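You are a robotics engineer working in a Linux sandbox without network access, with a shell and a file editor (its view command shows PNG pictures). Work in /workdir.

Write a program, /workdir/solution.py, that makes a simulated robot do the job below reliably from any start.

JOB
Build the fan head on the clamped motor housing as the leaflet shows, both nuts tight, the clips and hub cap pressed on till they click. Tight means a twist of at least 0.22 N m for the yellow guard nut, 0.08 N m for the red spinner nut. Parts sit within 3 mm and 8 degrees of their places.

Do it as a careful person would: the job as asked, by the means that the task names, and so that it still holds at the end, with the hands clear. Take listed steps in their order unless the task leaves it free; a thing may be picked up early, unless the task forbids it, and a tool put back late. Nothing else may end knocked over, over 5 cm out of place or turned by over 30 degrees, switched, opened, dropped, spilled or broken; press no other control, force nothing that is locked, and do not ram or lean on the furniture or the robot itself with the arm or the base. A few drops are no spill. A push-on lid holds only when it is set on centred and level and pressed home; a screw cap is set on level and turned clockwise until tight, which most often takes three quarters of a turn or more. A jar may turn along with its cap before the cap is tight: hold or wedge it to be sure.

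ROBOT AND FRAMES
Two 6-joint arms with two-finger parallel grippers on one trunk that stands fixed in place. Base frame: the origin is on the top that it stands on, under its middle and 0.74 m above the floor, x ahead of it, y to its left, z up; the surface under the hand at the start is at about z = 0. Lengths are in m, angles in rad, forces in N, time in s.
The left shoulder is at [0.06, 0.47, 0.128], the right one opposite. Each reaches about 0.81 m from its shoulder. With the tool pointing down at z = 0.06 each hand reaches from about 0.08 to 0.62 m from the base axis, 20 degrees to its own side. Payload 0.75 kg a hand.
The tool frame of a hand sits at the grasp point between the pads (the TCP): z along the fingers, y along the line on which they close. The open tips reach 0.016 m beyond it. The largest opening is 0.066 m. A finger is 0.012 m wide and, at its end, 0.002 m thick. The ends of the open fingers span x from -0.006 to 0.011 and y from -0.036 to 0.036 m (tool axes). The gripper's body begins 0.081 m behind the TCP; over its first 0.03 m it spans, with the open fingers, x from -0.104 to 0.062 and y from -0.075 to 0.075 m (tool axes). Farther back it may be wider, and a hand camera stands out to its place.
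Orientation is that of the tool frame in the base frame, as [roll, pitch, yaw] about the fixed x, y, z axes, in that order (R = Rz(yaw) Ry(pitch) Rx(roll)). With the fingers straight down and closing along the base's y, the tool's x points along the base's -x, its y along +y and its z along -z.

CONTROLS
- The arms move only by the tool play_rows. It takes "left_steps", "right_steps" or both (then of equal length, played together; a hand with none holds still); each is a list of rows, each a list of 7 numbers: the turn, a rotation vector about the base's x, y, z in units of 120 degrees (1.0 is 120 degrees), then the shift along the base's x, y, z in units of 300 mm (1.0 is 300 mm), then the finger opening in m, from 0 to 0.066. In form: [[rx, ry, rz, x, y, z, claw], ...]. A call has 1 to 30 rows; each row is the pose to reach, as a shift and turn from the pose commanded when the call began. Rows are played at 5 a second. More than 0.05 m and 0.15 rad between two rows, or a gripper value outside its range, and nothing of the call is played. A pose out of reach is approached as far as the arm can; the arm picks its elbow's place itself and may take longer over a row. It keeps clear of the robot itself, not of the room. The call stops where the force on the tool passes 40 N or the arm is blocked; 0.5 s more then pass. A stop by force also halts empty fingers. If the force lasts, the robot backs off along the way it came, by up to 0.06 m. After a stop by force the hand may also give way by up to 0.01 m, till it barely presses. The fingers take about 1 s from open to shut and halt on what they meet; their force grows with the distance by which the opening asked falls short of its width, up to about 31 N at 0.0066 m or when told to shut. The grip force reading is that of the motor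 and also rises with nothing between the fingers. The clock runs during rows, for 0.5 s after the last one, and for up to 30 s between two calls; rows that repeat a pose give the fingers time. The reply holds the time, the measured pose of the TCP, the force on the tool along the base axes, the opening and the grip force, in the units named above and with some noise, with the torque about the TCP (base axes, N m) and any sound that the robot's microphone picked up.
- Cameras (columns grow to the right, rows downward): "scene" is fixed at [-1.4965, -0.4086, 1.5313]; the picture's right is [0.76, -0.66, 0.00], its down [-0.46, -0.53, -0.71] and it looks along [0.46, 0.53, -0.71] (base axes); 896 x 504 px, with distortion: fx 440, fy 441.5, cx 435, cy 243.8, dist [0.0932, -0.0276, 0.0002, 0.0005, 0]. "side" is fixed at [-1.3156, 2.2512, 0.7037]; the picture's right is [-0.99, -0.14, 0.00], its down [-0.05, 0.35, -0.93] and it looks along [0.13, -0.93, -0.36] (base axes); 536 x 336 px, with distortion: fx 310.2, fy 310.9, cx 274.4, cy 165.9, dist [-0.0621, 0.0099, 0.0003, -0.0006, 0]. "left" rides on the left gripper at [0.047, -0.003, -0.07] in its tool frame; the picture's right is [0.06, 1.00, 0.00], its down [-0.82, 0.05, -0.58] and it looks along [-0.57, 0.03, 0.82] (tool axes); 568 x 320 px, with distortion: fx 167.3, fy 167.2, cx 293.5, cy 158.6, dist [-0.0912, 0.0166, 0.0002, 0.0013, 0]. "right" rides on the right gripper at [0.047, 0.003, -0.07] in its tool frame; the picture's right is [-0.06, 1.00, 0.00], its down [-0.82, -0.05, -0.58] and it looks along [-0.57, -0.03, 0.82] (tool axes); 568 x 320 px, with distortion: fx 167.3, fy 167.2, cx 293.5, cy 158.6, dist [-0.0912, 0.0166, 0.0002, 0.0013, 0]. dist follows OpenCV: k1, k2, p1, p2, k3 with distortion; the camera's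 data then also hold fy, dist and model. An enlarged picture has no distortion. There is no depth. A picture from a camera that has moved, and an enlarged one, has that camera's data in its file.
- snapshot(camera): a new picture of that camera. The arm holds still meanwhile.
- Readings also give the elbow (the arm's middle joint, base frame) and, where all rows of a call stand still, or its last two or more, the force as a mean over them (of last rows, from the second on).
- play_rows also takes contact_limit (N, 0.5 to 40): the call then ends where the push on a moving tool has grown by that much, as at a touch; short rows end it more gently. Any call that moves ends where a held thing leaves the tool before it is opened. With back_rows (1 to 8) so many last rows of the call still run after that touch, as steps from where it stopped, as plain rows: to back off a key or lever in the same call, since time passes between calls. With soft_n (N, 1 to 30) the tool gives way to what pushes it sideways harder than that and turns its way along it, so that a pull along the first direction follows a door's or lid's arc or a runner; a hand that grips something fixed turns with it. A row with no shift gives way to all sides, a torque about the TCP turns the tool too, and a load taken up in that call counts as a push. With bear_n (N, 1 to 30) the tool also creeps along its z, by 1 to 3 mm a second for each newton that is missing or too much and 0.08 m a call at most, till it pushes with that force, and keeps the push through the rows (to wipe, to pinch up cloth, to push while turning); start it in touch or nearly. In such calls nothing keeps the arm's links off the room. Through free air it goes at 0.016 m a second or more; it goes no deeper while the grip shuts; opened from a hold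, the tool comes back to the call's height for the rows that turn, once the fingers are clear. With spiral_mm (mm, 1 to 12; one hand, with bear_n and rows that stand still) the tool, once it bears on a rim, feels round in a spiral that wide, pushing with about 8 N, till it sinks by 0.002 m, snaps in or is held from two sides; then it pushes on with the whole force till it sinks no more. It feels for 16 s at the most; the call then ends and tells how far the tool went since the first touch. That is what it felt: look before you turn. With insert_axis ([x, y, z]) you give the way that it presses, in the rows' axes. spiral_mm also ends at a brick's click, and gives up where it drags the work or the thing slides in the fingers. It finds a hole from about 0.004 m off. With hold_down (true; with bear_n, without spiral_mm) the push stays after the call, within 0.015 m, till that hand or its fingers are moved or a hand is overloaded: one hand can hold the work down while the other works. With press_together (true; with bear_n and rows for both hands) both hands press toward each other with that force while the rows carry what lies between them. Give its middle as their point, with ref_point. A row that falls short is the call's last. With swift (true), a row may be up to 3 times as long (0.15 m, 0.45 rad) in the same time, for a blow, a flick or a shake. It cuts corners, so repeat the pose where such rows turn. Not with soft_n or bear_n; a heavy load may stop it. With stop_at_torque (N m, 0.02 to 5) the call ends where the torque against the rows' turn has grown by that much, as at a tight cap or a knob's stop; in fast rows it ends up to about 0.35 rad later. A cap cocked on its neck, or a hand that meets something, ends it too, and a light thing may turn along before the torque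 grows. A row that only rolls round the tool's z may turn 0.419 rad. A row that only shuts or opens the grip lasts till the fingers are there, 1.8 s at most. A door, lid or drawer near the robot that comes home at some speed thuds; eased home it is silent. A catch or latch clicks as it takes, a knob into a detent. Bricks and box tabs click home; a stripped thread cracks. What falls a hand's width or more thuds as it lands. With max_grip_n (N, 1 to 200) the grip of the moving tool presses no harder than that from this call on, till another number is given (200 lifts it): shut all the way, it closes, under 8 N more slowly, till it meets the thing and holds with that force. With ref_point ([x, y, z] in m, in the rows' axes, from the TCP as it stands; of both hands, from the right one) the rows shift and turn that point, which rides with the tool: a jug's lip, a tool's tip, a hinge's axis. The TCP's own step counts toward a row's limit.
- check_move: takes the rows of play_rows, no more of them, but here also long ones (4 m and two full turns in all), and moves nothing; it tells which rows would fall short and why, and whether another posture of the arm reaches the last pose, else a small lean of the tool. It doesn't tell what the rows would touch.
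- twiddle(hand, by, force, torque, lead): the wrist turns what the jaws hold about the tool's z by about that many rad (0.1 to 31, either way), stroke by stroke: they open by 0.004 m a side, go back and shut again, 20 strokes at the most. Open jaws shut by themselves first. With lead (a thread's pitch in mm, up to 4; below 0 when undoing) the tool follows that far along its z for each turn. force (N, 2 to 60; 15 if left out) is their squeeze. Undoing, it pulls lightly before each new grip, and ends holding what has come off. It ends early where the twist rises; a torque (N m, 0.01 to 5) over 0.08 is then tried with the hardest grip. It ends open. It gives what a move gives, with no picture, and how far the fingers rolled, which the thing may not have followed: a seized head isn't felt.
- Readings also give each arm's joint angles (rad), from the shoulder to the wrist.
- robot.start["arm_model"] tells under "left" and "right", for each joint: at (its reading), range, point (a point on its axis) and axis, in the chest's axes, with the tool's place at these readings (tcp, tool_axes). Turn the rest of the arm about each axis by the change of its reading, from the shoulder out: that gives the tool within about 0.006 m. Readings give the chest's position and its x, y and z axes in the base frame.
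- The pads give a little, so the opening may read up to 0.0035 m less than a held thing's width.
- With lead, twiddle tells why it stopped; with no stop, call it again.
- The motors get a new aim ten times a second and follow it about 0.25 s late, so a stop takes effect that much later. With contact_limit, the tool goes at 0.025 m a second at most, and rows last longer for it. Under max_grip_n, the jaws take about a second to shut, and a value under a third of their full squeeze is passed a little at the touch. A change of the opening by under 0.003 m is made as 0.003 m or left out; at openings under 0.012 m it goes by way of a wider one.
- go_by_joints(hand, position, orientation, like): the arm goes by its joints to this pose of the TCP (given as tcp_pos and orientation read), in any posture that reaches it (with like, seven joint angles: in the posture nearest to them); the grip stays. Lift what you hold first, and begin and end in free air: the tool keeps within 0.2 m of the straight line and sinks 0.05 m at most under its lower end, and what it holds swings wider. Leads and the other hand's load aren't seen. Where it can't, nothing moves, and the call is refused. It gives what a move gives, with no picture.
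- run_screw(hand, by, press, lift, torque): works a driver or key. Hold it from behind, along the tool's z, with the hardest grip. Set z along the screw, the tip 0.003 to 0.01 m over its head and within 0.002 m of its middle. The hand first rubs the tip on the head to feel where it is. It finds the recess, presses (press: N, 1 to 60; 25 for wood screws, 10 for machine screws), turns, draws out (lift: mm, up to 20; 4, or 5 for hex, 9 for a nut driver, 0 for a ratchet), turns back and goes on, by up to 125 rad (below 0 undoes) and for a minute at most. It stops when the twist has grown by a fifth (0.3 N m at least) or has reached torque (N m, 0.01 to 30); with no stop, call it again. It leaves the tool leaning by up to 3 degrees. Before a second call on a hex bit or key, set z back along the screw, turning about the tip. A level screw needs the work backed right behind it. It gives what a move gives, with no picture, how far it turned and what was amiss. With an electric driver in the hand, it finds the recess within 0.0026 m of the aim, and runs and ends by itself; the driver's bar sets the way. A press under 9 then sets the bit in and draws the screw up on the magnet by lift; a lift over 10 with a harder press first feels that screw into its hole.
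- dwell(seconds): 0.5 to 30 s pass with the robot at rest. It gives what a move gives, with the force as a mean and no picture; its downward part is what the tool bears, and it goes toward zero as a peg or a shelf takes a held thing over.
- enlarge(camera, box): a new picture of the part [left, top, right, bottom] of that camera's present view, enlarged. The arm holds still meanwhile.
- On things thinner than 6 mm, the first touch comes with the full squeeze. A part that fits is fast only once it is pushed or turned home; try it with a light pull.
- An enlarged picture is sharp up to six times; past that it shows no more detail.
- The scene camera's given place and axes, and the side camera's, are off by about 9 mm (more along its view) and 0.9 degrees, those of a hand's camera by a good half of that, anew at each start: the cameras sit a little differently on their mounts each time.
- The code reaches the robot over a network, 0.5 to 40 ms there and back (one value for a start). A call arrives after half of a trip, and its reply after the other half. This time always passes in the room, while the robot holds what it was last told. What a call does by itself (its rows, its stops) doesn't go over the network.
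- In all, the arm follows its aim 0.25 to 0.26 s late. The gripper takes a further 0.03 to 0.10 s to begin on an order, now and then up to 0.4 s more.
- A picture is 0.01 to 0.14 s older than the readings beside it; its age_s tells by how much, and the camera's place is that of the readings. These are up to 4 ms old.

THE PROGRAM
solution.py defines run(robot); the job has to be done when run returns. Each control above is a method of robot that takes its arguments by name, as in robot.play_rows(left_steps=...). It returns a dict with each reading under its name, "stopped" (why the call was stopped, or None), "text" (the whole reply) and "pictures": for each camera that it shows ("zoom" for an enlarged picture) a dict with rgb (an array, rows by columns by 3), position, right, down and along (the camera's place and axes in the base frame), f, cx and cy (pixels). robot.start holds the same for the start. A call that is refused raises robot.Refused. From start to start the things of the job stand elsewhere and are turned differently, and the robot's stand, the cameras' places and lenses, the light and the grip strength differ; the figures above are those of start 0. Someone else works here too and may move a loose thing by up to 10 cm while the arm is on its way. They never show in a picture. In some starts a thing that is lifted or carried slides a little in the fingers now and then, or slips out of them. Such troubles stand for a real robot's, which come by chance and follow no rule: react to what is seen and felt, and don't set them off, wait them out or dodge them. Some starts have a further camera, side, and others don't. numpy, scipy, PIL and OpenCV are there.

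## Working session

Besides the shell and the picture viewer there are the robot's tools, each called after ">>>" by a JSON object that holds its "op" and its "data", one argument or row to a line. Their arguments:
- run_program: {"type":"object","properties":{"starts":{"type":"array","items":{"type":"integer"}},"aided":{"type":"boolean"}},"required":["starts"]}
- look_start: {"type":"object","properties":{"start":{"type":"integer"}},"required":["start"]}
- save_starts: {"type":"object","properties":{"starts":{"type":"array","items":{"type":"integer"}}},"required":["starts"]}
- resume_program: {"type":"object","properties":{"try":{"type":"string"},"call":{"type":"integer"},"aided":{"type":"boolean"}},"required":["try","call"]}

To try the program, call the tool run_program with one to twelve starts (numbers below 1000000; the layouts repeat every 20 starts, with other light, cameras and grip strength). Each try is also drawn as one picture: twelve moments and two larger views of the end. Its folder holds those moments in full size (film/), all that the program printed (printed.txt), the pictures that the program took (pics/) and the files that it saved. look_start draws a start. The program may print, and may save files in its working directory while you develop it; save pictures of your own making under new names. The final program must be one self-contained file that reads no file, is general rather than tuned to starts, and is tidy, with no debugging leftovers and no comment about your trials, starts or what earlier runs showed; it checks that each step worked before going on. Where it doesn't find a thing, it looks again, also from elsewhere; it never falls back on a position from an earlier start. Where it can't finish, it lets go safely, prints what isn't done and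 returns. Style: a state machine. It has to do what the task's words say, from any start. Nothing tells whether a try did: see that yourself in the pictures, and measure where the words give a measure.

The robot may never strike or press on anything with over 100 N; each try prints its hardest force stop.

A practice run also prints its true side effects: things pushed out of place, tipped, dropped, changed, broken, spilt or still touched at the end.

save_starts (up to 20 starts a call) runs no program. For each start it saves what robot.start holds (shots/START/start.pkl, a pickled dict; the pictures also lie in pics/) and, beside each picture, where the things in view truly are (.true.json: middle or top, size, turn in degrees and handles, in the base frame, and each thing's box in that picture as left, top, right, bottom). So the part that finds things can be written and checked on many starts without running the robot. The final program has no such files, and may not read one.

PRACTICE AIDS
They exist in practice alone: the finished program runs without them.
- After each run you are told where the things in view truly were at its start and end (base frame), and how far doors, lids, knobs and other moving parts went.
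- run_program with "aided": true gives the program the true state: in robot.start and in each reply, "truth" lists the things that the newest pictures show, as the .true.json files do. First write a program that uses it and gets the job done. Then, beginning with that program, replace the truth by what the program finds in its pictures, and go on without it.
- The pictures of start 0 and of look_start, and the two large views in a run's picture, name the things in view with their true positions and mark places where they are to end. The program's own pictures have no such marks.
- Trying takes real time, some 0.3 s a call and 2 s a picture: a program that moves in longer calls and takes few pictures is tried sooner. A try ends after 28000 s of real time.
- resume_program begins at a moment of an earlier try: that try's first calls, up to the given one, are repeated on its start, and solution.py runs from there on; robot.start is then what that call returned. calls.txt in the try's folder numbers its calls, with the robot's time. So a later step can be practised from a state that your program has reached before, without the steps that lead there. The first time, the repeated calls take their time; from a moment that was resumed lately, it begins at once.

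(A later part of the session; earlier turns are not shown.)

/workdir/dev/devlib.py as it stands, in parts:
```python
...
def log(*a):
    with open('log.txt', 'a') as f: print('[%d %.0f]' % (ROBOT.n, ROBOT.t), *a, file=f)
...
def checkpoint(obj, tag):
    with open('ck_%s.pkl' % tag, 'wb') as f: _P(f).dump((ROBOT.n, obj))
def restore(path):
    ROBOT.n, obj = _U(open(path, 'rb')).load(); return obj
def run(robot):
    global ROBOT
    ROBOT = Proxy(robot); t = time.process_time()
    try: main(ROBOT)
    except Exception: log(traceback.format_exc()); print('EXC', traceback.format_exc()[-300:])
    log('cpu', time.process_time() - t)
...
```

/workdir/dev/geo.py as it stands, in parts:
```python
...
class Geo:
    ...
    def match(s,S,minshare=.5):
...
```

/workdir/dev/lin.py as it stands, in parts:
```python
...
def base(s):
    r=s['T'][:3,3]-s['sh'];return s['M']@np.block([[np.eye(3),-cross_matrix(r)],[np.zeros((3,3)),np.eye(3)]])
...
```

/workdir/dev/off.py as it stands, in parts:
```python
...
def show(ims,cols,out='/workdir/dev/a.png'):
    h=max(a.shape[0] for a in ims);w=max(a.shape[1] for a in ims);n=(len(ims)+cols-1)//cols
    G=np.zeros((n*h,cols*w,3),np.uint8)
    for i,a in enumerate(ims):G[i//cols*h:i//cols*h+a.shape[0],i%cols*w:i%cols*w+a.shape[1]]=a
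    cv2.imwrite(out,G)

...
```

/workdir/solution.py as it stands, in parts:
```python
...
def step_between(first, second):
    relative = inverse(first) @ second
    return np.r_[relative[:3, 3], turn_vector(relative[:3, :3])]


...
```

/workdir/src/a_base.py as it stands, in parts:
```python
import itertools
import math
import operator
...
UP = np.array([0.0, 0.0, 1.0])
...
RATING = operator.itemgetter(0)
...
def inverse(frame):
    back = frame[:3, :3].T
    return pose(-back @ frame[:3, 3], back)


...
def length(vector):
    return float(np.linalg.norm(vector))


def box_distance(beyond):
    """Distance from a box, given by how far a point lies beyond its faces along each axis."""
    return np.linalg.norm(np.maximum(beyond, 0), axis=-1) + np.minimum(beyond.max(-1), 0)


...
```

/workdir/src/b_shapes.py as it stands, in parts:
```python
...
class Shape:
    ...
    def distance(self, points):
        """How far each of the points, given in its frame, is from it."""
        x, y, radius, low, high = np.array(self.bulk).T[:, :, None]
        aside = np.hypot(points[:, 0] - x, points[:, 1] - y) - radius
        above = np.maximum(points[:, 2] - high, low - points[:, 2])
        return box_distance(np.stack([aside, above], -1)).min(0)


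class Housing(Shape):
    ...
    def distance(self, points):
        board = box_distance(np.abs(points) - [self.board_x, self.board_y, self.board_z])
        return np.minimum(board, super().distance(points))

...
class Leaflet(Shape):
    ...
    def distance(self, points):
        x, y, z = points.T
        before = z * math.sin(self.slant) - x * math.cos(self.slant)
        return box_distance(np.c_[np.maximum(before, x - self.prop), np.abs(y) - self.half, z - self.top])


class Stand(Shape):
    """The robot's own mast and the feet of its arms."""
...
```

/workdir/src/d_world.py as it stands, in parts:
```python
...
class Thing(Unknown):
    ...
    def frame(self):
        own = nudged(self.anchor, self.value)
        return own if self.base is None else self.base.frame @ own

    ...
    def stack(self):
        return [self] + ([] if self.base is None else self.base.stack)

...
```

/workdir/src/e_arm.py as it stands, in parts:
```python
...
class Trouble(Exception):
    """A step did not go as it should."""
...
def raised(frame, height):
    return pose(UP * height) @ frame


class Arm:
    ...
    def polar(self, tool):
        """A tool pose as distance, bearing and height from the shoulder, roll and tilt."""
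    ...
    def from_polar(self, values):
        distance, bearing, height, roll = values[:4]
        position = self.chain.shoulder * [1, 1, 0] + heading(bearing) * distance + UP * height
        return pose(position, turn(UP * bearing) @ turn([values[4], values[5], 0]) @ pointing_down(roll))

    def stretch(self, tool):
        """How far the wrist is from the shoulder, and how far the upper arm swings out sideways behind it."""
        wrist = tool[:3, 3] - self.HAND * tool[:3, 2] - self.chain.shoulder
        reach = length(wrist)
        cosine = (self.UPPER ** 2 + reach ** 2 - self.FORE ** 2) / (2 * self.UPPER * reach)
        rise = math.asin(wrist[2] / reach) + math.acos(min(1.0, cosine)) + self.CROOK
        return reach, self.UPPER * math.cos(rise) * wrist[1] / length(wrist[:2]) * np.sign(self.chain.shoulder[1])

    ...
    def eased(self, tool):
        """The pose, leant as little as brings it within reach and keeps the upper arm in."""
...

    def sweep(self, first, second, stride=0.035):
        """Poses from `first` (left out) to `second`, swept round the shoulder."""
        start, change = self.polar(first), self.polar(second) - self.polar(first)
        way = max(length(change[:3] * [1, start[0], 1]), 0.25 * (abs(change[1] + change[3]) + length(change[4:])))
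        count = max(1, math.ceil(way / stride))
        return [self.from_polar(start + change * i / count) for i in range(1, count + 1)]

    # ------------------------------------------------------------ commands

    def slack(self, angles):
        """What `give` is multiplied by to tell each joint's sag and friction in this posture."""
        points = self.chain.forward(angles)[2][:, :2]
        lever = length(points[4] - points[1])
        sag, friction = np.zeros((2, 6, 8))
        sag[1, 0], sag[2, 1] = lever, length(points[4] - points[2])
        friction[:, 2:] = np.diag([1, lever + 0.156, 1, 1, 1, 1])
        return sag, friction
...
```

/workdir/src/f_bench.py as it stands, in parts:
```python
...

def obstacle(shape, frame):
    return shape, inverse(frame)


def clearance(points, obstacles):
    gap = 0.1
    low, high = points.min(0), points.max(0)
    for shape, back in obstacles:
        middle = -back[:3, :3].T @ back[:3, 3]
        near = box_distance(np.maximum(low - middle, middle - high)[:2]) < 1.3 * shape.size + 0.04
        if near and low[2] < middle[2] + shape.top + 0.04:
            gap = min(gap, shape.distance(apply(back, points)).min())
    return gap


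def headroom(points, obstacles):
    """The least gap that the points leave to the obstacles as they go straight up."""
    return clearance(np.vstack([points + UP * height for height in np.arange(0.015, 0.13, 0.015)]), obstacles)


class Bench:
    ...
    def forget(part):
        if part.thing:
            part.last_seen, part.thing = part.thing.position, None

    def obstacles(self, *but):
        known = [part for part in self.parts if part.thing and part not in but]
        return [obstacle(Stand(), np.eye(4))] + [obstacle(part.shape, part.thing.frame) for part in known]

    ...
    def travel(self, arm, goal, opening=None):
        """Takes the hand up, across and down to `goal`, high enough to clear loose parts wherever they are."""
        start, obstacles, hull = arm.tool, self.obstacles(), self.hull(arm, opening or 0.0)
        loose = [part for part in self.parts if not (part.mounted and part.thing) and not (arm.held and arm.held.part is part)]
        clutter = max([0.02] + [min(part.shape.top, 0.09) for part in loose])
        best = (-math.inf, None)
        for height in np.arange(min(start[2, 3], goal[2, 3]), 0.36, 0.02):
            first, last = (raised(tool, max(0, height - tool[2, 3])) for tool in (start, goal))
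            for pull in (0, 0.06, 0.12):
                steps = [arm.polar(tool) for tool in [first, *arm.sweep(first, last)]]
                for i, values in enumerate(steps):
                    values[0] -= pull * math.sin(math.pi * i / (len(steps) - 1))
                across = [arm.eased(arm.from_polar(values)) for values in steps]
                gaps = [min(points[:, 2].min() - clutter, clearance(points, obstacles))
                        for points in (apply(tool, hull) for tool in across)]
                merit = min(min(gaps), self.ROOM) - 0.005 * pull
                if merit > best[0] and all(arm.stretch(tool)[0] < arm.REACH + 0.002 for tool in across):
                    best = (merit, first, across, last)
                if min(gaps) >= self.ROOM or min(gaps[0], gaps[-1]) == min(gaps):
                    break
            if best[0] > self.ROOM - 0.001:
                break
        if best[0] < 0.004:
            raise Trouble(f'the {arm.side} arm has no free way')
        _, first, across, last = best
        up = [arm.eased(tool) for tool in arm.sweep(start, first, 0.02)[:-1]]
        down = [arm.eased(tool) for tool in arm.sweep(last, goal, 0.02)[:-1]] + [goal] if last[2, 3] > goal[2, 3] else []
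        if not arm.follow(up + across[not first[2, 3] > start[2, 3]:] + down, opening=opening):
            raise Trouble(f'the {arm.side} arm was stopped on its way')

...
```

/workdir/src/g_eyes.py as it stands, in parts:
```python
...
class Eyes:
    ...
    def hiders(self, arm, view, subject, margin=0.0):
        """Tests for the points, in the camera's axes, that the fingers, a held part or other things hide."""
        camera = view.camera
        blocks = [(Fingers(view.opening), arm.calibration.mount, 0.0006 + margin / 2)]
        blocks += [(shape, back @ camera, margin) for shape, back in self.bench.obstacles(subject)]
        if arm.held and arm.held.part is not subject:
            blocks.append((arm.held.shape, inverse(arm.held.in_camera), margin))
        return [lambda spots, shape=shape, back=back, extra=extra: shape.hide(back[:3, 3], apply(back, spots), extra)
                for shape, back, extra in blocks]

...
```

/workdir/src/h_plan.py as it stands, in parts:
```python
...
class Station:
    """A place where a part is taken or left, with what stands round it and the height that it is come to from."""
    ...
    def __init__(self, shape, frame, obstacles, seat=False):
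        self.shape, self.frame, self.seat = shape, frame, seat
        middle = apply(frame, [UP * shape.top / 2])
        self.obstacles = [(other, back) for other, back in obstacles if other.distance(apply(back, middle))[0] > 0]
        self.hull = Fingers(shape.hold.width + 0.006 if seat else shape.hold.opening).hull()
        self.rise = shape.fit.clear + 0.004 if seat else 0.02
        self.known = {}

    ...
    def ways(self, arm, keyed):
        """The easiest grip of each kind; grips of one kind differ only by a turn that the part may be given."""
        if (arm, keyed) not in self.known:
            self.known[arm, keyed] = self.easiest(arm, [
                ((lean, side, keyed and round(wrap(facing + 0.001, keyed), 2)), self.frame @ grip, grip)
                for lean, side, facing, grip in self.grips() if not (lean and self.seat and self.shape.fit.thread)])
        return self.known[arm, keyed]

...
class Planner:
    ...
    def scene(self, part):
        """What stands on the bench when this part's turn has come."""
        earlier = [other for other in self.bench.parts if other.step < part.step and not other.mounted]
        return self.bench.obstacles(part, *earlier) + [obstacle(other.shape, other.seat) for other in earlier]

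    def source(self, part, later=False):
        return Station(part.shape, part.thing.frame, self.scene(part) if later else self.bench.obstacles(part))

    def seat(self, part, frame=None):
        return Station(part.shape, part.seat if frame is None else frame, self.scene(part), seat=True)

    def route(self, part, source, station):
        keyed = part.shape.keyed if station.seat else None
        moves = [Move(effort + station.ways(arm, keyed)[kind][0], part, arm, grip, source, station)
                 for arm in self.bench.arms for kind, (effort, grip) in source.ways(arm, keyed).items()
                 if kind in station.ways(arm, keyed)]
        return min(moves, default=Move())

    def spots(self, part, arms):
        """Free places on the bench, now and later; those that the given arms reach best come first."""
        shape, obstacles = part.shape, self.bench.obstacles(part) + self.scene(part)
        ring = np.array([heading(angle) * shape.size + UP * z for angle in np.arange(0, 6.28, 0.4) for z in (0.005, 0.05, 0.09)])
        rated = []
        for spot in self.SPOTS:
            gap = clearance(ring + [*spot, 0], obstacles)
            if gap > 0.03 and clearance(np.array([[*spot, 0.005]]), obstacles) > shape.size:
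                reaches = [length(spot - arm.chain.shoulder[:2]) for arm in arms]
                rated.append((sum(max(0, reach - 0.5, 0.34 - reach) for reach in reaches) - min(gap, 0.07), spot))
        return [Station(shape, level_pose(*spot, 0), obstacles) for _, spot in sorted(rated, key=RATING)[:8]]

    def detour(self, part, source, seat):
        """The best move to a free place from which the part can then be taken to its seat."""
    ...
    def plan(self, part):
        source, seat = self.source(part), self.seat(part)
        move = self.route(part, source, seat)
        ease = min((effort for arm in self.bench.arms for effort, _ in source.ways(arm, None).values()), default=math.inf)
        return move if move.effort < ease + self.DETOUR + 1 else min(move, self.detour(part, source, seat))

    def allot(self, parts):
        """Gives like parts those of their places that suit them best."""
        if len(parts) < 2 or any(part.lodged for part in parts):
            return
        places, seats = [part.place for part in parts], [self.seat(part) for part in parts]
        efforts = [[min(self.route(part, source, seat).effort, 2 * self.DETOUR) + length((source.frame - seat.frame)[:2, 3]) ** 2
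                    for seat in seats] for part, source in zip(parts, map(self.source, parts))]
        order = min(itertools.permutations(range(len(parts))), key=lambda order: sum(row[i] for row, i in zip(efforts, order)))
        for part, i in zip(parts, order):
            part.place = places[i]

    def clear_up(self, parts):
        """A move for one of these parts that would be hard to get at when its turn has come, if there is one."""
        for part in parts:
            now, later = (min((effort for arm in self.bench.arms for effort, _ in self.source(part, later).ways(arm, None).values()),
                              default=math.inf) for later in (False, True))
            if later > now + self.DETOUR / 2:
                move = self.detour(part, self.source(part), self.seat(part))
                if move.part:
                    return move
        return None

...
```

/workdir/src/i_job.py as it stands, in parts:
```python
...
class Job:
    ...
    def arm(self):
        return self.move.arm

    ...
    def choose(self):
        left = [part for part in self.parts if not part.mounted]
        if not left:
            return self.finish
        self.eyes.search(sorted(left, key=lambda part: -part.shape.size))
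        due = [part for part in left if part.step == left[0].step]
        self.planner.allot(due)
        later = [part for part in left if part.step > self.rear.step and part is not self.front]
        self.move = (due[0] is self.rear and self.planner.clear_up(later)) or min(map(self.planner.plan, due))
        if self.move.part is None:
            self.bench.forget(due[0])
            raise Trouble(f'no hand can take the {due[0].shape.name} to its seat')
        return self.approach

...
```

```bash
cd /workdir && python3 - <<'E'
def sub(f,a,b):
    s=open(f).read(); assert s.count(a)==1,(f,a,s.count(a)); open(f,'w').write(s.replace(a,b))
sub('src/a_base.py','''def box_distance(beyond):
    """Distance from a box, given by how far a point lies beyond its faces along each axis."""
    return np.linalg.norm(np.maximum(beyond, 0), axis=-1) + np.minimum(beyond.max(-1), 0)
''','''def box_distance(*beyond):
    """Distance from a box, given by how far points lie beyond its faces along each axis."""
    return np.sqrt(sum(np.maximum(axis, 0) ** 2 for axis in beyond)) + np.minimum(functools.reduce(np.maximum, beyond), 0)
''')
sub('src/a_base.py','import itertools\n','import functools\nimport itertools\n')
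sub('src/b_shapes.py',"""        aside = np.hypot(points[:, 0] - x, points[:, 1] - y) - radius
        above = np.maximum(points[:, 2] - high, low - points[:, 2])
        return box_distance(np.stack([aside, above], -1)).min(0)
""","""        aside = np.sqrt((points[:, 0] - x) ** 2 + (points[:, 1] - y) ** 2) - radius
        return box_distance(aside, np.maximum(points[:, 2] - high, low - points[:, 2])).min(0)
""")
sub('src/b_shapes.py',"box_distance(np.abs(points) - [self.board_x, self.board_y, self.board_z])","box_distance(*(np.abs(points) - [self.board_x, self.board_y, self.board_z]).T)")
sub('src/b_shapes.py',"box_distance(np.c_[np.maximum(before, x - self.prop), np.abs(y) - self.half, z - self.top])","box_distance(np.maximum(before, x - self.prop), np.abs(y) - self.half, z - self.top)")
sub('src/f_bench.py','''def obstacle(shape, frame):
    return shape, inverse(frame)


def clearance(points, obstacles):
    gap = 0.1
    low, high = points.min(0), points.max(0)
    for shape, back in obstacles:
        middle = -back[:3, :3].T @ back[:3, 3]
        near = box_distance(np.maximum(low - middle, middle - high)[:2]) < 1.3 * shape.size + 0.04
        if near and low[2] < middle[2] + shape.top + 0.04:
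            gap = min(gap, shape.distance(apply(back, points)).min())
    return gap
''','''class Obstacle:
    def __init__(self, shape, frame):
        self.shape, self.position, self.back = shape, frame[:3, 3].tolist(), inverse(frame)


def clearance(points, obstacles, enough=0.03):
    """The least gap between the points and the obstacles, if it is less than `enough`."""
    gap, columns = enough, np.ascontiguousarray(points.T)
    low, high = columns.min(1).tolist(), columns.max(1).tolist()
    for obstacle in obstacles:
        (x, y, z), shape = obstacle.position, obstacle.shape
        span, top = 1.3 * shape.size + gap, z + shape.top + gap
        if low[0] - span < x < high[0] + span and low[1] - span < y < high[1] + span and low[2] < top:
            near = (columns[2] < top) & ((columns[0] - x) ** 2 + (columns[1] - y) ** 2 < span ** 2)
            if near.any():
                gap = min(gap, shape.distance(apply(obstacle.back, points[near])).min())
    return gap
''')
sub('src/f_bench.py',"clearance(np.vstack([points + UP * height for height in np.arange(0.015, 0.13, 0.015)]), obstacles)","clearance((points + np.arange(0.015, 0.13, 0.015)[:, None, None] * UP).reshape(-1, 3), obstacles)")
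sub('src/f_bench.py',"[obstacle(Stand(), np.eye(4))] + [obstacle(part.shape","[Obstacle(Stand(), np.eye(4))] + [Obstacle(part.shape")
sub('src/g_eyes.py',"[(shape, back @ camera, margin) for shape, back in self.bench.obstacles(subject)]","[(other.shape, other.back @ camera, margin) for other in self.bench.obstacles(subject)]")
sub('src/h_plan.py',"[(other, back) for other, back in obstacles if other.distance(apply(back, middle))[0] > 0]","[other for other in obstacles if clearance(middle, [other]) > 0]")
sub('src/h_plan.py',"[obstacle(other.shape","[Obstacle(other.shape")
sub('src/h_plan.py',"""            gap = clearance(ring + [*spot, 0], obstacles)
            if gap > 0.03 and clearance(np.array([[*spot, 0.005]]), obstacles) > shape.size:
""","""            gap = clearance(ring + [*spot, 0], obstacles, 0.07)
            if gap > 0.03 and clearance(np.array([[*spot, 0.005]]), obstacles, 2 * shape.size) > shape.size:
""")
sub('src/h_plan.py',"- min(gap, 0.07), spot)","- gap, spot)")
s=open('src/f_bench.py').read()
a=s.index("        best = (-math.inf, None)\n"); b=s.index("        up = [arm.eased")
s=s[:a]+'''        best = (-math.inf, None)
        for height in np.arange(min(start[2, 3], goal[2, 3]), 0.36, 0.02):
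            first, last = (raised(tool, max(0, height - tool[2, 3])) for tool in (start, goal))
            for bends, across in enumerate(arm.crossings(first, last)):
                gaps = [min(points[:, 2].min() - clutter, clearance(points, obstacles))
                        for points in (apply(tool, hull) for tool in across)]
                merit = min(min(gaps), self.ROOM) - 0.0004 * bends
                if merit > best[0] and all(arm.stretch(tool)[0] < arm.REACH + 0.002 for tool in across):
                    best = (merit, first, across, last)
                if min(gaps) >= self.ROOM or min(gaps[0], gaps[-1]) == min(gaps):
                    break
            if best[0] > self.ROOM - 0.001:
                break
        if best[0] < 0.004:
            raise Trouble(f'the {arm.side} arm has no free way')
        _, first, across, last = best
'''+s[b:]
open('src/f_bench.py','w').write(s)
sub('src/e_arm.py',"""    # ------------------------------------------------------------ commands
""",'''    def crossings(self, first, last):
        """Ways from one pose to another: the plain sweep, then with the hand drawn in for the swing."""
        ends = [self.polar(first), self.polar(last)]
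        nearer = min(ends[0][0], ends[1][0])
        for radius in (None, nearer, max(nearer - 0.08, 0.22)):
            corners = [first, *(self.from_polar(np.r_[radius, end[1:]]) for end in ends if radius), last]
            yield [self.eased(tool) for tool in [first] + [tool for leg in zip(corners, corners[1:]) for tool in self.sweep(*leg)]]

    # ------------------------------------------------------------ commands
''')
# planner: allot returns the order of ease
s=open('src/h_plan.py').read()
a=s.index("    def allot(self"); b=s.index("    def clear_up")
s=s[:a]+'''    def allot(self, parts):
        """Gives like parts those of their places that suit them best; returns the part to take next."""
        lodged = [part for part in parts if part.lodged]
        if lodged or len(parts) == 1:
            return (lodged or parts)[0]
        places, seats = [part.place for part in parts], [self.seat(part) for part in parts]
        efforts = [[min(self.route(part, source, seat).effort, 2 * self.DETOUR) + length((source.frame - seat.frame)[:2, 3]) ** 2
                    for seat in seats] for part, source in zip(parts, map(self.source, parts))]
        order = min(itertools.permutations(range(len(parts))), key=lambda order: sum(row[i] for row, i in zip(efforts, order)))
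        for part, i in zip(parts, order):
            part.place = places[i]
        return min(((row[i], part) for part, row, i in zip(parts, efforts, order)), key=RATING)[1]

'''+s[b:]
s=s.replace('''        ease = min((effort for arm in self.bench.arms for effort, _ in source.ways(arm, None).values()), default=math.inf)
        return move if move.effort < ease + self.DETOUR + 1 else''','''        return move if move.effort < self.ease(source) + self.DETOUR + 1 else''')
s=s.replace('''            now, later = (min((effort for arm in self.bench.arms for effort, _ in self.source(part, later).ways(arm, None).values()),
                              default=math.inf) for later in (False, True))
            if later > now + self.DETOUR / 2:
                move = self.detour(part, self.source(part), self.seat(part))
''','''            source = self.source(part)
            if self.ease(self.source(part, later=True)) > self.ease(source) + self.DETOUR / 2:
                move = self.detour(part, source, self.seat(part))
''')
s=s.replace('''    def route(self, part, source, station):''','''    def ease(self, station):
        """The effort of the easiest grip there."""
        return min((effort for arm in self.bench.arms for effort, _ in station.ways(arm, None).values()), default=math.inf)

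    def route(self, part, source, station):''')
s=s.replace('''    def seat(self, part, frame=None):
        return Station(part.shape, part.seat if frame is None else frame, self.scene(part), seat=True)''','''    def seat(self, part):
        return Station(part.shape, part.seat, self.scene(part), seat=True)''')
open('src/h_plan.py','w').write(s)
sub('src/i_job.py','''        due = [part for part in left if part.step == left[0].step]
        self.planner.allot(due)
        later = [part for part in left if part.step > self.rear.step and part is not self.front]
        self.move = (due[0] is self.rear and self.planner.clear_up(later)) or min(map(self.planner.plan, due))
        if self.move.part is None:
            self.bench.forget(due[0])
            raise Trouble(f'no hand can take the {due[0].shape.name} to its seat')
''','''        due = self.planner.allot([part for part in left if part.step == left[0].step])
        small = [part for part in left if part not in (self.rear, self.front)]
        move = (due is self.rear and self.planner.clear_up(small)) or self.planner.plan(due)
        if move.part is None:
            self.bench.forget(due)
            raise Trouble(f'no hand can take the {due.shape.name} to its seat')
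        self.move = move
''')
s=open('dev/sim.py').read().replace('obstacle(','Obstacle(');open('dev/sim.py','w').write(s)
E
cat > dev/simall.sh <<'E'
cd /workdir; (python3 dev/sim.py "range(0,20,2)" $1 > dev/o1.txt 2>&1 & python3 dev/sim.py "range(1,20,2)" $1 > dev/o2.txt 2>&1; wait); cat dev/o1.txt dev/o2.txt | grep -v "is built" | sort -n | cut -c1-420
E
sh dev/simall.sh
```

```text
0 motR2 nutrR6>(34,-28) cliR6>(38,-36) guagL0 nutyL0 rotL1 nutrR1 guawR1 cliR2 cliR2 cliR3 cliR3 capR0 | gap 0 ('lift', 'guard') cpu 11/2
1 motR2 nutrR7>(10,-12) guagL0 nutyL7>(38,28) nutyL1 rotL1 nutrR2 guawR0 cliR2 cliR2 cliR3 cliR6 capR2 | gap 5 ('lift', 'guard') cpu 10/1
2 motR3 nutrL8>(14,-0) cliR10>(10,-8) cliL6>(14,12) guagL0 nutyL7>(22,8) nutyR3 rotL2 nutrR2 guawR1 cliL2 cliR2 cliR2 cliL5 capR1 | gap 0 ('lift', 'motor') cpu 14/2
3 motL2 cliR7>(38,-28) guagL0 nutyL0 rotL1 nutrL8>(38,28) nutrL1 guawR1 cliR2 cliR2 cliR6 cliR8>(10,-8) cliL2 capR1 | gap 8 ('lift', 'guard') cpu 14/2
4 motR3 cliR7>(10,8) cliL6>(42,28) guagL0 nutyL0 rotL1 nutrR6>(10,-8) nutrL1 guawR1 cliR2 cliL2 cliL2 cliR2 capR1 | gap 3 ('lift', 'clip') cpu 14/2
5 motL2 cliL6>(38,28) guagL0 nutyL0 rotL1 nutrL8>(46,36) nutrL1 guawR1 cliL2 cliR2 cliR2 cliR5 capR0 | gap 3 ('lift', 'guard') cpu 12/2
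6 motL2 cliL6>(38,28) cliL6>(38,36) guagL0 nutyL0 rotL1 nutrR6>(10,-8) nutrL1 guawR1 cliL2 cliL2 cliR2 cliR3 capR2 | gap 5 ('lift', 'guard') cpu 13/2
7 motL3 cliR8>(34,-28) guagL0 nutyL1 rotL1 nutrR2 guawR1 cliR2 cliR2 cliR3 cliR5 capR0 | gap 10 ('carry', 'clip') cpu 10/2
8 motL3 guagL0 nutyL5>(14,-0) nutyR1 rotL2 nutrR2 guawR1 cliR2 cliR2 cliR4 cliR6 capR1 | gap 10 ('carry', 'clip') cpu 9/1
9 motL2 cliR8>(10,-12) cliR7>(42,-16) guagL0 nutyL0 rotL1 nutrR7>(34,-28) nutrR1 guawR2 cliR2 cliR2 cliR3 cliR4 capR0 | gap 6 ('carry', 'guard') cpu 15/2
10 motL4 cliL6>(42,36) guagL0 nutyL0 rotL1 nutrL2 guawR1 cliL2 cliR2 cliR2 cliR6 capR1 | gap 10 ('carry', 'clip') cpu 10/2
11 motR3 cliL7>(14,-0) cliL7>(14,-12) guagL0 nutyL5>(10,8) nutyR0 rotL2 nutrL12>(10,-8) nutrR2 guawR0 cliR2 cliL2 cliR2 cliL5 capR0 | gap 6 ('lift', 'guard') cpu 13/2
12 motR2 guagL0 nutyL1 rotL1 nutrL3 guawR1 cliR2 cliL2 cliR2 cliL5 capR0 | gap 5 ('lift', 'guard') cpu 8/1
13 motR2 cliR7>(26,-20) guagL0 nutyL1 rotL1 nutrR2 guawR0 cliR2 cliR2 cliR2 cliR2 capR0 | gap 7 ('carry', 'clip') cpu 12/2
14 motL5 nutyL6>(14,-0) guagL0 nutyR1 rotL2 nutrR2 guawR1 cliR2 cliR2 cliR4 cliR6 capR0 | gap -0 ('lift', 'guard') cpu 8/1
15 motL3 cliL7>(10,8) LIMIT[4]:carry guagL0 nutyL0 rotL1 nutrR6>(10,-8) nutrL1 guawR1 cliR2 cliL2 cliR3 cliL4 capR1 | gap 10 ('carry', 'clip') cpu 13/2
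16 motL2 cliL7>(38,36) cliL7>(10,12) guagL0 nutyL0 rotL1 nutrR6 guawR0 cliL2 cliL2 cliR2 cliR3 capR0 | gap 6 ('lift', 'nut') cpu 13/2
17 motR2 guagL0 nutyL5>(10,8) nutyR0 rotL2 nutrR2 guawR1 cliR2 cliR2 cliR2 cliR3 capR1 | gap 9 ('lift', 'clip') cpu 11/1
18 motL2 cliL6>(10,12) cliR6>(42,-36) guagL0 nutyL1 rotL1 nutrR6>(10,-8) nutrL1 guawR2 cliR2 cliL2 cliR2 cliR6>(10,-8) cliL2 capR1 | gap 10 ('carry', 'clip') cpu 18/2
19 motR3 cliR6>(42,-36) guagL0 nutyL0 rotL1 nutrR7>(10,12) nutrL1 guawR1 cliR2 cliL2 cliR2 cliL5 capR1 | gap 10 ('carry', 'clip') cpu 11/2
```

```bash
cd /workdir && cat > dev/x4.py <<'E'

def _force(a): return np.array(ROBOT.last[a.side + '_contact_force'])
STATE = ['']
def _wrap_arm(name, show):
    f = getattr(Arm, name)
    def g(a, *args, **k):
        r = f(a, *args, **k); show(a, r, *args, **k); return r
    setattr(Arm, name, g)
def _h(): return 'h %.1f' % (JOB.height * 1e3) if JOB.move and JOB.arm.held and STATE[0] in ('insert', 'set_down', 'press', 'screw') else ''
_wrap_arm('glide', lambda a, r, goal, *x, **k: log('  glide', _h(), 'miss', (a.tool[:3, 3] - goal[:3, 3]) * 1e3, step_between(goal, a.tool)[3:] * 1e3, 'F', _force(a), 'w %.1f' % (a.width * 1e3)))
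_wrap_arm('trim', lambda a, r, goal, point, *x, **k: log('  trim', _h(), 'miss', (apply(a.tool, point) - apply(goal, point)) * 1e3, step_between(goal, a.tool)[3:] * 1e3, 'F', _force(a)))
_wrap_arm('push', lambda a, r, f: log('  push', f, _h(), 'F', _force(a), a.heard[-8:], 'w %.1f' % (a.width * 1e3)))
_wrap_arm('roll', lambda a, r, *x, **k: log('  roll', r, _h(), 'q %.2f' % a.angles[5], 'T', a.twist, 'F', _force(a), 'w %.1f' % (a.width * 1e3)))
_wrap_arm('wind', lambda a, r, *x, **k: log('  wind', 'q %.3f' % a.angles[5], 'T', a.twist))
_wrap_arm('set_fingers', lambda a, r, o: log('  fingers %.1f' % (a.width * 1e3)))
def _wrap_state(name):
    f = getattr(Job, name)
    def g(j):
        STATE[0] = name
        if name in ('choose', 'insert', 'screw', 'press'): checkpoint(j, '%03d_%s' % (ROBOT.n, name))
        log('STATE', name, j.move and j.part.shape.name if name != 'choose' else '')
        try: r = f(j)
        except Trouble as e: log('TROUBLE', name, e); raise
        if name == 'choose' and r == j.approach:
            m = j.move; log('MOVE', m.part.shape.name, m.arm.side, 'effort %.1f' % m.effort, 'from', m.part.thing.position * 1e3, 'to', 'seat' if m.station.seat else m.station.frame[:2, 3] * 1e3, 'lean %.2f' % math.asin(m.grip[2, 0]))
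        if name in ('grasp', 'lift', 'carry') and j.arm.held: t = j.arm.held.in_tool; log('  held', t[:3, 3] * 1e3, t[:3, 2] * 1e3)
        if name == 'verify' and j.move.station.seat: log('HOME', j.part.shape.name, (j.part.thing.position - (j.part.base.seat @ j.part.place)[:3, 3]) * 1e3, j.part.thing.frame[:2, 2] * 1e3)
        return r
    g.__name__ = name; setattr(Job, name, g)
for _n in 'survey choose approach grasp lift carry set_down insert press screw release verify recover finish'.split(): _wrap_state(_n)
def main(robot):
    global JOB
    if RESUME:
        JOB = restore(RESUME); name = RESUME[:-4].split('_')[-1]; JOB.survey = getattr(JOB, name); JOB.run()
    else:
        JOB = Job(robot); JOB.run()
E
cat > dev/mk.sh <<'E'
# usage: mk.sh [checkpoint-path]
cd /workdir; (cat src/*.py dev/devlib.py dev/x4.py; echo "RESUME = '$1'") > solution.py; python3 -c "import solution"
E
cat > dev/sum.py <<'E'
import sys,glob,re
runs=sorted(glob.glob('/workdir/runs/*'));n=sys.argv[1] if len(sys.argv)>1 else runs[-1][14:17]
for d in runs:
    if d[14:17]!=n: continue
    L=open(d+'/log.txt').read().splitlines();out=[]
    short=lambda s:(lambda w:w[-1][:3]+(w[0][0] if w[-1] in('nut','guard') else ''))(s.split())
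    tries=0
    for l in L:
        m=re.match(r'\[(\d+) (\d+)\] (\w+) (.*)',l)
        if ' trim ' in l: tries+=1
        if not m: continue
        c,_,k,r=m.groups()
        if k=='MOVE': a=re.match(r'(.*) (left|right) ',r);out.append('%s:%s%s%s'%(c,short(a[1]),a[2][0].upper(),'' if 'seat' in r else '>'));tries=0
        if k=='HOME': out[-1]+='='+('x%d'%tries if tries>1 else '')
        if k=='TROUBLE': out.append('[%s %s]'%(c,r.replace('the ','')))
        if k=='REPLY' and 'snap' not in r and 'torque' not in r and 'twist' not in r: out.append('{%s %s}'%(c,r[10:60]))
        if k=='Traceback': out.append('CRASH')
    print(d[14:],' '.join(out),L[-1][:22])
E
sh dev/mk.sh
```

```text
(no output)
```

>>> {"op": "run_program", "data": {
  "starts": [48]
}}

```text
start 48: the program ran to its end; ended at 1663 s after 1024 calls; force stops 2, the hardest at 40 N; side effects: none; picture: runs/029_start48/film.png
truly, at the start (base frame, m): fan motor middle [0.481, 0.32, 0.039], turned 31.0 degrees; grey rear guard middle [0.191, 0.078, 0.022], turned 159.0 degrees; teal rotor middle [0.554, 0.215, 0.01], turned 92.0 degrees; white front guard middle [0.282, -0.198, 0.026], turned -120.0 degrees; yellow guard nut middle [0.318, 0.33, 0.007], turned -160.0 degrees; red spinner nut middle [0.442, -0.374, 0.008], turned 125.0 degrees; teal hub cap middle [0.302, -0.368, 0.007], turned 86.0 degrees; blue guard clip middle [0.479, -0.415, 0.007], turned 85.0 degrees; blue guard clip middle [0.511, -0.263, 0.007], turned 44.0 degrees; blue guard clip middle [0.531, -0.446, 0.007], turned -147.0 degrees
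truly, at the end (base frame, m): fan motor middle [0.36, -0.019, 0.087], turned -94.0 degrees; grey rear guard middle [0.361, -0.02, 0.092], turned -180.0 degrees; teal rotor middle [0.368, -0.021, 0.106], turned 25.0 degrees; white front guard middle [0.36, -0.021, 0.127], turned -90.0 degrees; yellow guard nut middle [0.36, -0.02, 0.081], turned 149.0 degrees; teal hub cap middle [0.302, -0.368, 0.007], turned 86.0 degrees; blue guard clip middle [0.285, -0.096, 0.112], turned 161.0 degrees; blue guard clip middle [0.285, 0.055, 0.113], turned -136.0 degrees; blue guard clip middle [0.511, -0.263, 0.007], turned 44.0 degrees; blue guard clip middle [0.531, -0.446, 0.007], turned -147.0 degrees; leaflet middle [0.679, -0.174, 0.133], turned -92.0 degrees
insert: the fan motor does not go on
approach: the fan motor is not where it was
approach: the yellow guard nut is not where it was
verify: the blue guard clip is not home
verify: the blue guard clip is not where it was left
choose: not found: blue guard clip
choose: not found: blue guard clip
choose: not found: blue guard clip
choose: not found: blue guard clip
choose: not found: blue guard clip
choose: not found: blue guard clip
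choose: not found: blue guard clip
choose: not found: blue guard clip
Not mounted: blue guard clip, blue guard clip, blue guard clip, teal hub cap
```

```bash
cd /workdir; python3 dev/sum.py; D=runs/029_start48; cat > dev/lg.sh <<'E'
# usage: lg.sh rundir from to [grep -v pattern]
awk -F'[][ ]' -v a=$2 -v b=$3 '$2>=a && $2<=b' /workdir/runs/$1*/log.txt | sed 's/^\[\([0-9]*\) [0-9]*\]/\1/; s/  */ /g; s/\[ /[/g; s/ \]/]/g' | grep -vE "${4:-NOTHING}" | cut -c1-170
E
sh dev/lg.sh 029_start48 60 190 'spot|STATE (lift|carry|grasp)'
```

```text
029_start48 65:motL [135 insert fan motor does not go on] 143:motL [145 approach fan motor is not where it was] 151:motL= 180:cliL> 196:guagL= 219:nutyL> [221 approach yellow guard nut is not where it was] 233:nutyL> 249:nutyR= 308:rotL= 332:nutrR= 415:guawR= 437:cliR {463 stopped in row 2 (right hand): the force on the to} [467 verify blue guard clip is not home] 470:cliR= 485:cliL {508 stopped in row 2 (left hand): the force on the too} [512 verify blue guard clip is not where it was left] [578 choose not found: blue guard clip] [641 choose not found: blue guard clip] [704 choose not found: blue guard clip] [768 choose not found: blue guard clip] [832 choose not found: blue guard clip] [896 choose not found: blue guard clip] [959 choose not found: blue guard clip] [1023 choose not found: blue guard clip] [1024 1663] cpu 76.120
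65 MOVE fan motor left effort 3.3 from [485.1 321.5 0.] to seat lean -0.30
65 STATE approach fan motor
67 look fan motor 0.80 n 73/91 moved [-3.2 0.5 -0.9 2. 1.1 12.8]
68 glide miss [0.3 0.3 0.4] [-0.2 -1.1 -3.7] F [4.1 -2.6 0.6] w 28.1
69 look fan motor 0.61 n 53/87 moved [0.1 0.5 0.9 -1.7 -2. 2.4]
70 glide miss [0.1 0.8 -1.1] [-1.3 0.9 -0.1] F [0.2 -0.1 -2.2] w 28.1
71 fingers 14.8
72 regard fan motor 0.59 0.55 n 35/87 moved [0.5 -0. 0.3 -6.5 -2. 9.2]
72 held [16.9 -0.1 54.6] [-296.4 7.1 -955.]
73 glide miss [-0.4 -0.2 -1.9] [-7. 4.2 0.] F [5.2 -3.6 -1.5] w 14.8
74 regard fan motor 0.53 0.67 n 40/87 moved [-1.9 -2.1 1.8 -35.9 12.6 14.7]
74 held [18.6 -1.6 52.2] [-316.1 38.9 -947.9]
77 regard fan motor 0.52 0.46 n 31/88 moved [0.2 -0. -0. -1.1 -2.6 -0.]
77 held [18.6 -1.6 52.2] [-316.1 38.9 -947.9]
77 STATE insert fan motor
78 glide h 37.4 miss [-0.8 0.9 -2.8] [6.5 8.2 2.6] F [1.2 -3. 0.3] w 14.8
79 regard fan motor 0.71 0.69 n 27/88 moved [0. 0.1 0. 0.7 0.1 -0.1]
80 look motor housing 0.70 n 42/85 moved [0.1 -0.5 0.7 0.6 2.7 -2.4]
81 glide h 41.7 miss [1. -0.8 1.5] [-0.5 -2.9 -0.3] F [0.8 -1.7 0.3] w 14.8
86 trim h 41.4 miss [0.6 -0.3 1.2] [-0.7 0.1 -1.2] F [0.9 0.2 -1.4]
87 glide h 36.0 miss [-0.5 -0.9 3.8] [5.7 -3.2 3.5] F [1.4 -1.4 4.3] w 14.8
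88 glide h 33.0 miss [-1.4 -2.7 8.8] [0.6 -14.1 4.1] F [4.4 -8.1 10.6] w 14.8
89 glide h 37.6 miss [-0.1 0.5 -2.6] [4.7 8.9 -1.] F [-4.8 7.6 -4.7] w 14.8
90 regard fan motor 0.56 0.74 n 45/88 moved [-3.6 -1.2 0.4 -27. 76.6 9.5]
91 look motor housing 0.75 n 46/86 moved [-0.2 -0.3 0.4 -2. 1.4 -2.2]
92 glide h 33.0 miss [-1.4 -0.9 -7.2] [10.5 11.3 -1.7] F [2.9 -7.3 -1.7] w 14.8
97 trim h 34.1 miss [-1.4 -0.5 -6.1] [-11.2 18.8 8.] F [-3.2 2.7 -2.5]
98 glide h 33.1 miss [-1.7 -1.2 0.9] [1. 1.6 2.7] F [2.6 -5.7 3.4] w 14.8
99 glide h 33.0 miss [-1.7 -3.2 8.8] [2. -16.5 3.9] F [0.2 -3.2 5.5] w 14.8
100 glide h 39.8 miss [1.2 -0.2 -0.4] [1.1 -0.3 0.8] F [4.8 -5.2 2.6] w 14.8
101 regard fan motor 0.32 0.66 n 47/89 moved [-7. -4.7 1.2 -88.7 139.9 32.7]
102 look motor housing 0.65 n 36/84 moved [-0.4 -0.3 0.2 -0.6 1.5 -1.8]
103 glide h 37.7 miss [-2.4 0.2 -2.5] [9.5 4.4 -1.4] F [0.8 -1.2 -0.1] w 14.8
107 trim h 39.0 miss [-0.2 -0.3 -1.2] [-3.8 -0.8 5.8] F [-0.9 1. -2.6]
108 glide h 38.7 miss [1. -1.7 6.5] [-8.5 -14.4 2.8] F [6. -7.2 4.7] w 14.8
109 glide h 39.0 miss [1.1 -0.5 -1.2] [-4.8 1.5 2.6] F [6.2 -8.5 1.5] w 14.8
110 regard fan motor 0.45 0.40 n 31/89 moved [0.1 -0. 0.1 0.6 -0. 0.5]
111 look motor housing 0.70 n 30/77 moved [-0.5 -0.4 0.2 -3.5 -1.3 0.5]
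116 trim h 38.9 miss [-0.8 -0. -1.3] [2.4 4.6 1.4] F [-1.9 2.7 -3.2]
117 glide h 33.9 miss [-3. -1.7 1.7] [7.9 -5.5 0.4] F [-5.6 3.8 -3.6] w 14.8
118 glide h 33.3 miss [-3.2 -4.6 9.1] [2. -21.8 4.8] F [2.2 -6.2 4.8] w 14.8
119 glide h 38.1 miss [-0.2 -0.6 -2.1] [2.3 3.5 3.] F [-1.8 2.2 -3.4] w 14.8
120 regard fan motor 0.22 0.47 n 31/86 moved [-4.9 -1.1 0.3 -14.5 126.6 20.8]
121 look motor housing 0.70 n 30/77 moved [-0.7 -0.4 0.2 -3.6 -0.5 0.3]
126 trim h 39.5 miss [-0.2 0.3 -0.7] [-1. 7.1 0.9] F [2. -1.4 -0.7]
127 glide h 36.8 miss [-0.9 -3. 4.6] [-0.8 -11.9 -0.8] F [0.4 -2.8 1.1] w 14.8
128 glide h 40.5 miss [0.4 1.3 0.3] [-2.1 4. 2.4] F [-4.4 7.2 -4.4] w 14.8
129 regard fan motor 0.16 0.43 n 30/88 moved [-7.4 -3.2 -0.2 -91.7 190.5 32.3]
130 look motor housing 0.70 n 30/77 moved [-0.4 -0.2 0.2 -2.6 -1.6 -0.3]
133 trim h 41.8 miss [-0.2 -0.1 1.6] [1.8 -1.8 0.2] F [-2.2 3.4 -2.9]
134 glide h 36.5 miss [-1.3 -2.1 4.3] [2. -10. 2.] F [1.7 -5.4 2.3] w 14.8
135 glide h 34.8 miss [-2.2 -5. 10.6] [-0.1 -28.2 4.5] F [-3.3 0.7 0.5] w 14.8
135 TROUBLE insert the fan motor does not go on
135 STATE recover fan motor
136 push 0 F [-1.3 1.9 -1.9] w 14.8
138 regard fan motor 0.12 0.47 n 33/86 moved [-9.1 0.9 -1.3 4.3 252. 2.1]
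138 held [28.8 -4.8 46.4] [-527.8 102.4 -843.2]
138 STATE set_down fan motor
139 glide h 5.5 miss [0. -0.5 1.5] [-0.9 -2.8 3.3] F [-2.9 2.8 -2.5] w 14.8
140 glide h 5.5 miss [1.9 -1.5 6.5] [-2.5 -19.4 0.1] F [-3.5 1.8 2.5] w 14.8
140 STATE release fan motor
141 fingers 23.9
142 glide miss [0.7 0. -1.3] [-2.4 3.1 -2.3] F [-0.2 -0.4 -3.3] w 23.9
142 STATE verify fan motor
143 look fan motor 0.67 n 58/87 moved [-12.7 2.2 0.4 0.5 0.6 9.8]
143 STATE choose 
143 MOVE fan motor left effort 3.3 from [421.7 239.9 0.] to seat lean -0.30
143 STATE approach fan motor
145 look fan motor 0.43 n 39/90 moved [-0.1 -0.3 -0.1 1. 1.3 -4.8]
145 TROUBLE approach the fan motor is not where it was
145 STATE recover fan motor
146 push 0 F [-1.4 2.6 -3.1] w 27.7
147 fingers 27.7
148 glide miss [0.7 -0.3 -0.] [-1. -3. 0.9] F [2. -2.5 1.1] w 27.7
148 STATE choose 
151 MOVE fan motor left effort 3.3 from [421.1 240.1 0.] to seat lean -0.30
151 STATE approach fan motor
153 look fan motor 0.77 n 68/88 moved [0.4 0. 0.4 2.5 0.4 -21.3]
154 glide miss [-0.9 0.2 0.1] [-2. 2.5 -1.9] F [-1.7 2.9 -1.7] w 27.7
155 look fan motor 0.79 n 67/85 moved [0.3 0.1 0.5 2.9 0.3 -6.5]
156 glide miss [0.5 -0.1 -0.3] [-1.1 -0.7 3.] F [-0.5 -0.8 -2.1] w 27.7
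157 fingers 14.8
158 regard fan motor 0.79 0.91 n 53/85 moved [0.2 -0.2 0.7 0.6 -3.9 -56.2]
158 held [16.6 -0.1 54.] [-292.7 3.5 -956.2]
159 glide miss [0.7 0. -1.2] [-7.2 1.2 -3.8] F [3.8 -2.6 -0.3] w 14.8
160 regard fan motor 0.74 0.79 n 46/86 moved [-3.6 -0.2 0.7 2.5 71.2 15.3]
160 held [16.6 -0.2 54.] [-292.7 3.9 -956.2]
162 regard fan motor 0.66 0.51 n 38/85 moved [-0.4 -0.3 -0.4 1.1 -1.3 -0.3]
162 held [17.1 -0.2 54.3] [-291.2 3.7 -956.7]
162 STATE insert fan motor
163 glide h 38.8 miss [0.2 1.2 -1.4] [0.4 4. -0.3] F [-1.9 4.6 -3.] w 14.8
164 regard fan motor 0.51 0.63 n 37/85 moved [-3. -3.1 -0.1 -65.5 66.9 5.9]
165 look motor housing 0.81 n 56/87 moved [-0.6 -0.1 0.3 0.1 -2.6 0.5]
166 glide h 34.5 miss [-0.6 -0.3 -5.7] [4. 10.5 -1.] F [-2.3 3.2 -4.7] w 14.8
171 trim h 35.8 miss [-0.3 -0.2 -4.4] [-1.2 7.7 3.7] F [1.6 -2.5 -1.4]
172 glide h 35.5 miss [-0.5 -0.4 3.3] [-1.4 -6.2 -2.9] F [2.4 -2.9 1.4] w 14.8
173 glide h 22.3 miss [-0.9 -0.4 -1.9] [-1. 2.7 -2.9] F [-5.8 7.3 -6.4] w 14.8
174 glide h 15.2 miss [-0.9 -0.5 -1.] [-1. 2.7 -2.9] F [4.2 -6.9 0.5] w 14.8
175 glide h 5.3 miss [-0.8 -0.3 -2.9] [-1.1 5.7 -1.] F [3.2 -5.9 -0.3] w 14.8
176 glide h 0.6 miss [-0.1 -0.5 0.4] [0.7 -3.3 -2.9] F [2.7 -2.9 0.] w 14.8
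177 glide h 0.7 miss [-0.1 -0.8 2.7] [-0.6 -5.3 -1.] F [-4.3 6.6 -3.] w 14.8
177 STATE release fan motor
178 fingers 23.9
179 glide miss [1.1 -0.8 0.3] [-3.8 -0.8 -1.8] F [-0.5 1.1 -1.8] w 23.9
179 STATE verify fan motor
180 look fan motor 0.80 n 16/86 moved [-0.1 -0.2 -0.9 -0.7 -5.9 -0.]
180 HOME fan motor [0.1 0.4 -0.1] [4.5 11.5]
180 STATE choose 
180 MOVE blue guard clip left effort 7.9 from [494.3 5.1 -0.] to [140. -80.] lean -0.30
180 STATE approach blue guard clip
182 look blue guard clip 0.92 n 55/60 moved [0.4 -0.9 0.5 2.3 1.1 -0.3]
183 glide miss [0.1 0.7 -2.] [-1.1 2.1 2.2] F [10.7 -9.9 0.1] w 27.0
184 look blue guard clip 0.92 n 55/60 moved [-0.6 -0.1 -0.2 0.8 0. -0.2]
185 glide miss [-0. 0.4 1.3] [-1.5 -4.1 2.7] F [-10.2 10.9 -3.8] w 27.0
186 fingers 14.1
187 regard blue guard clip 0.74 0.79 n 34/62 moved [0.1 0.6 1.3 -3.8 -0.2 -1.4]
187 held [7.3 -0.1 22.8] [-299.2 5.4 -954.2]
188 glide miss [1. -0.7 -1.1] [0.2 1. 3.8] F [10.7 -12.3 2.2] w 14.1
189 regard blue guard clip 0.70 0.77 n 33/61 moved [0. -0.1 0.3 -62.8 -33.7 0.1]
189 held [7.3 -0.1 22.8] [-298.7 5.3 -954.3]
```

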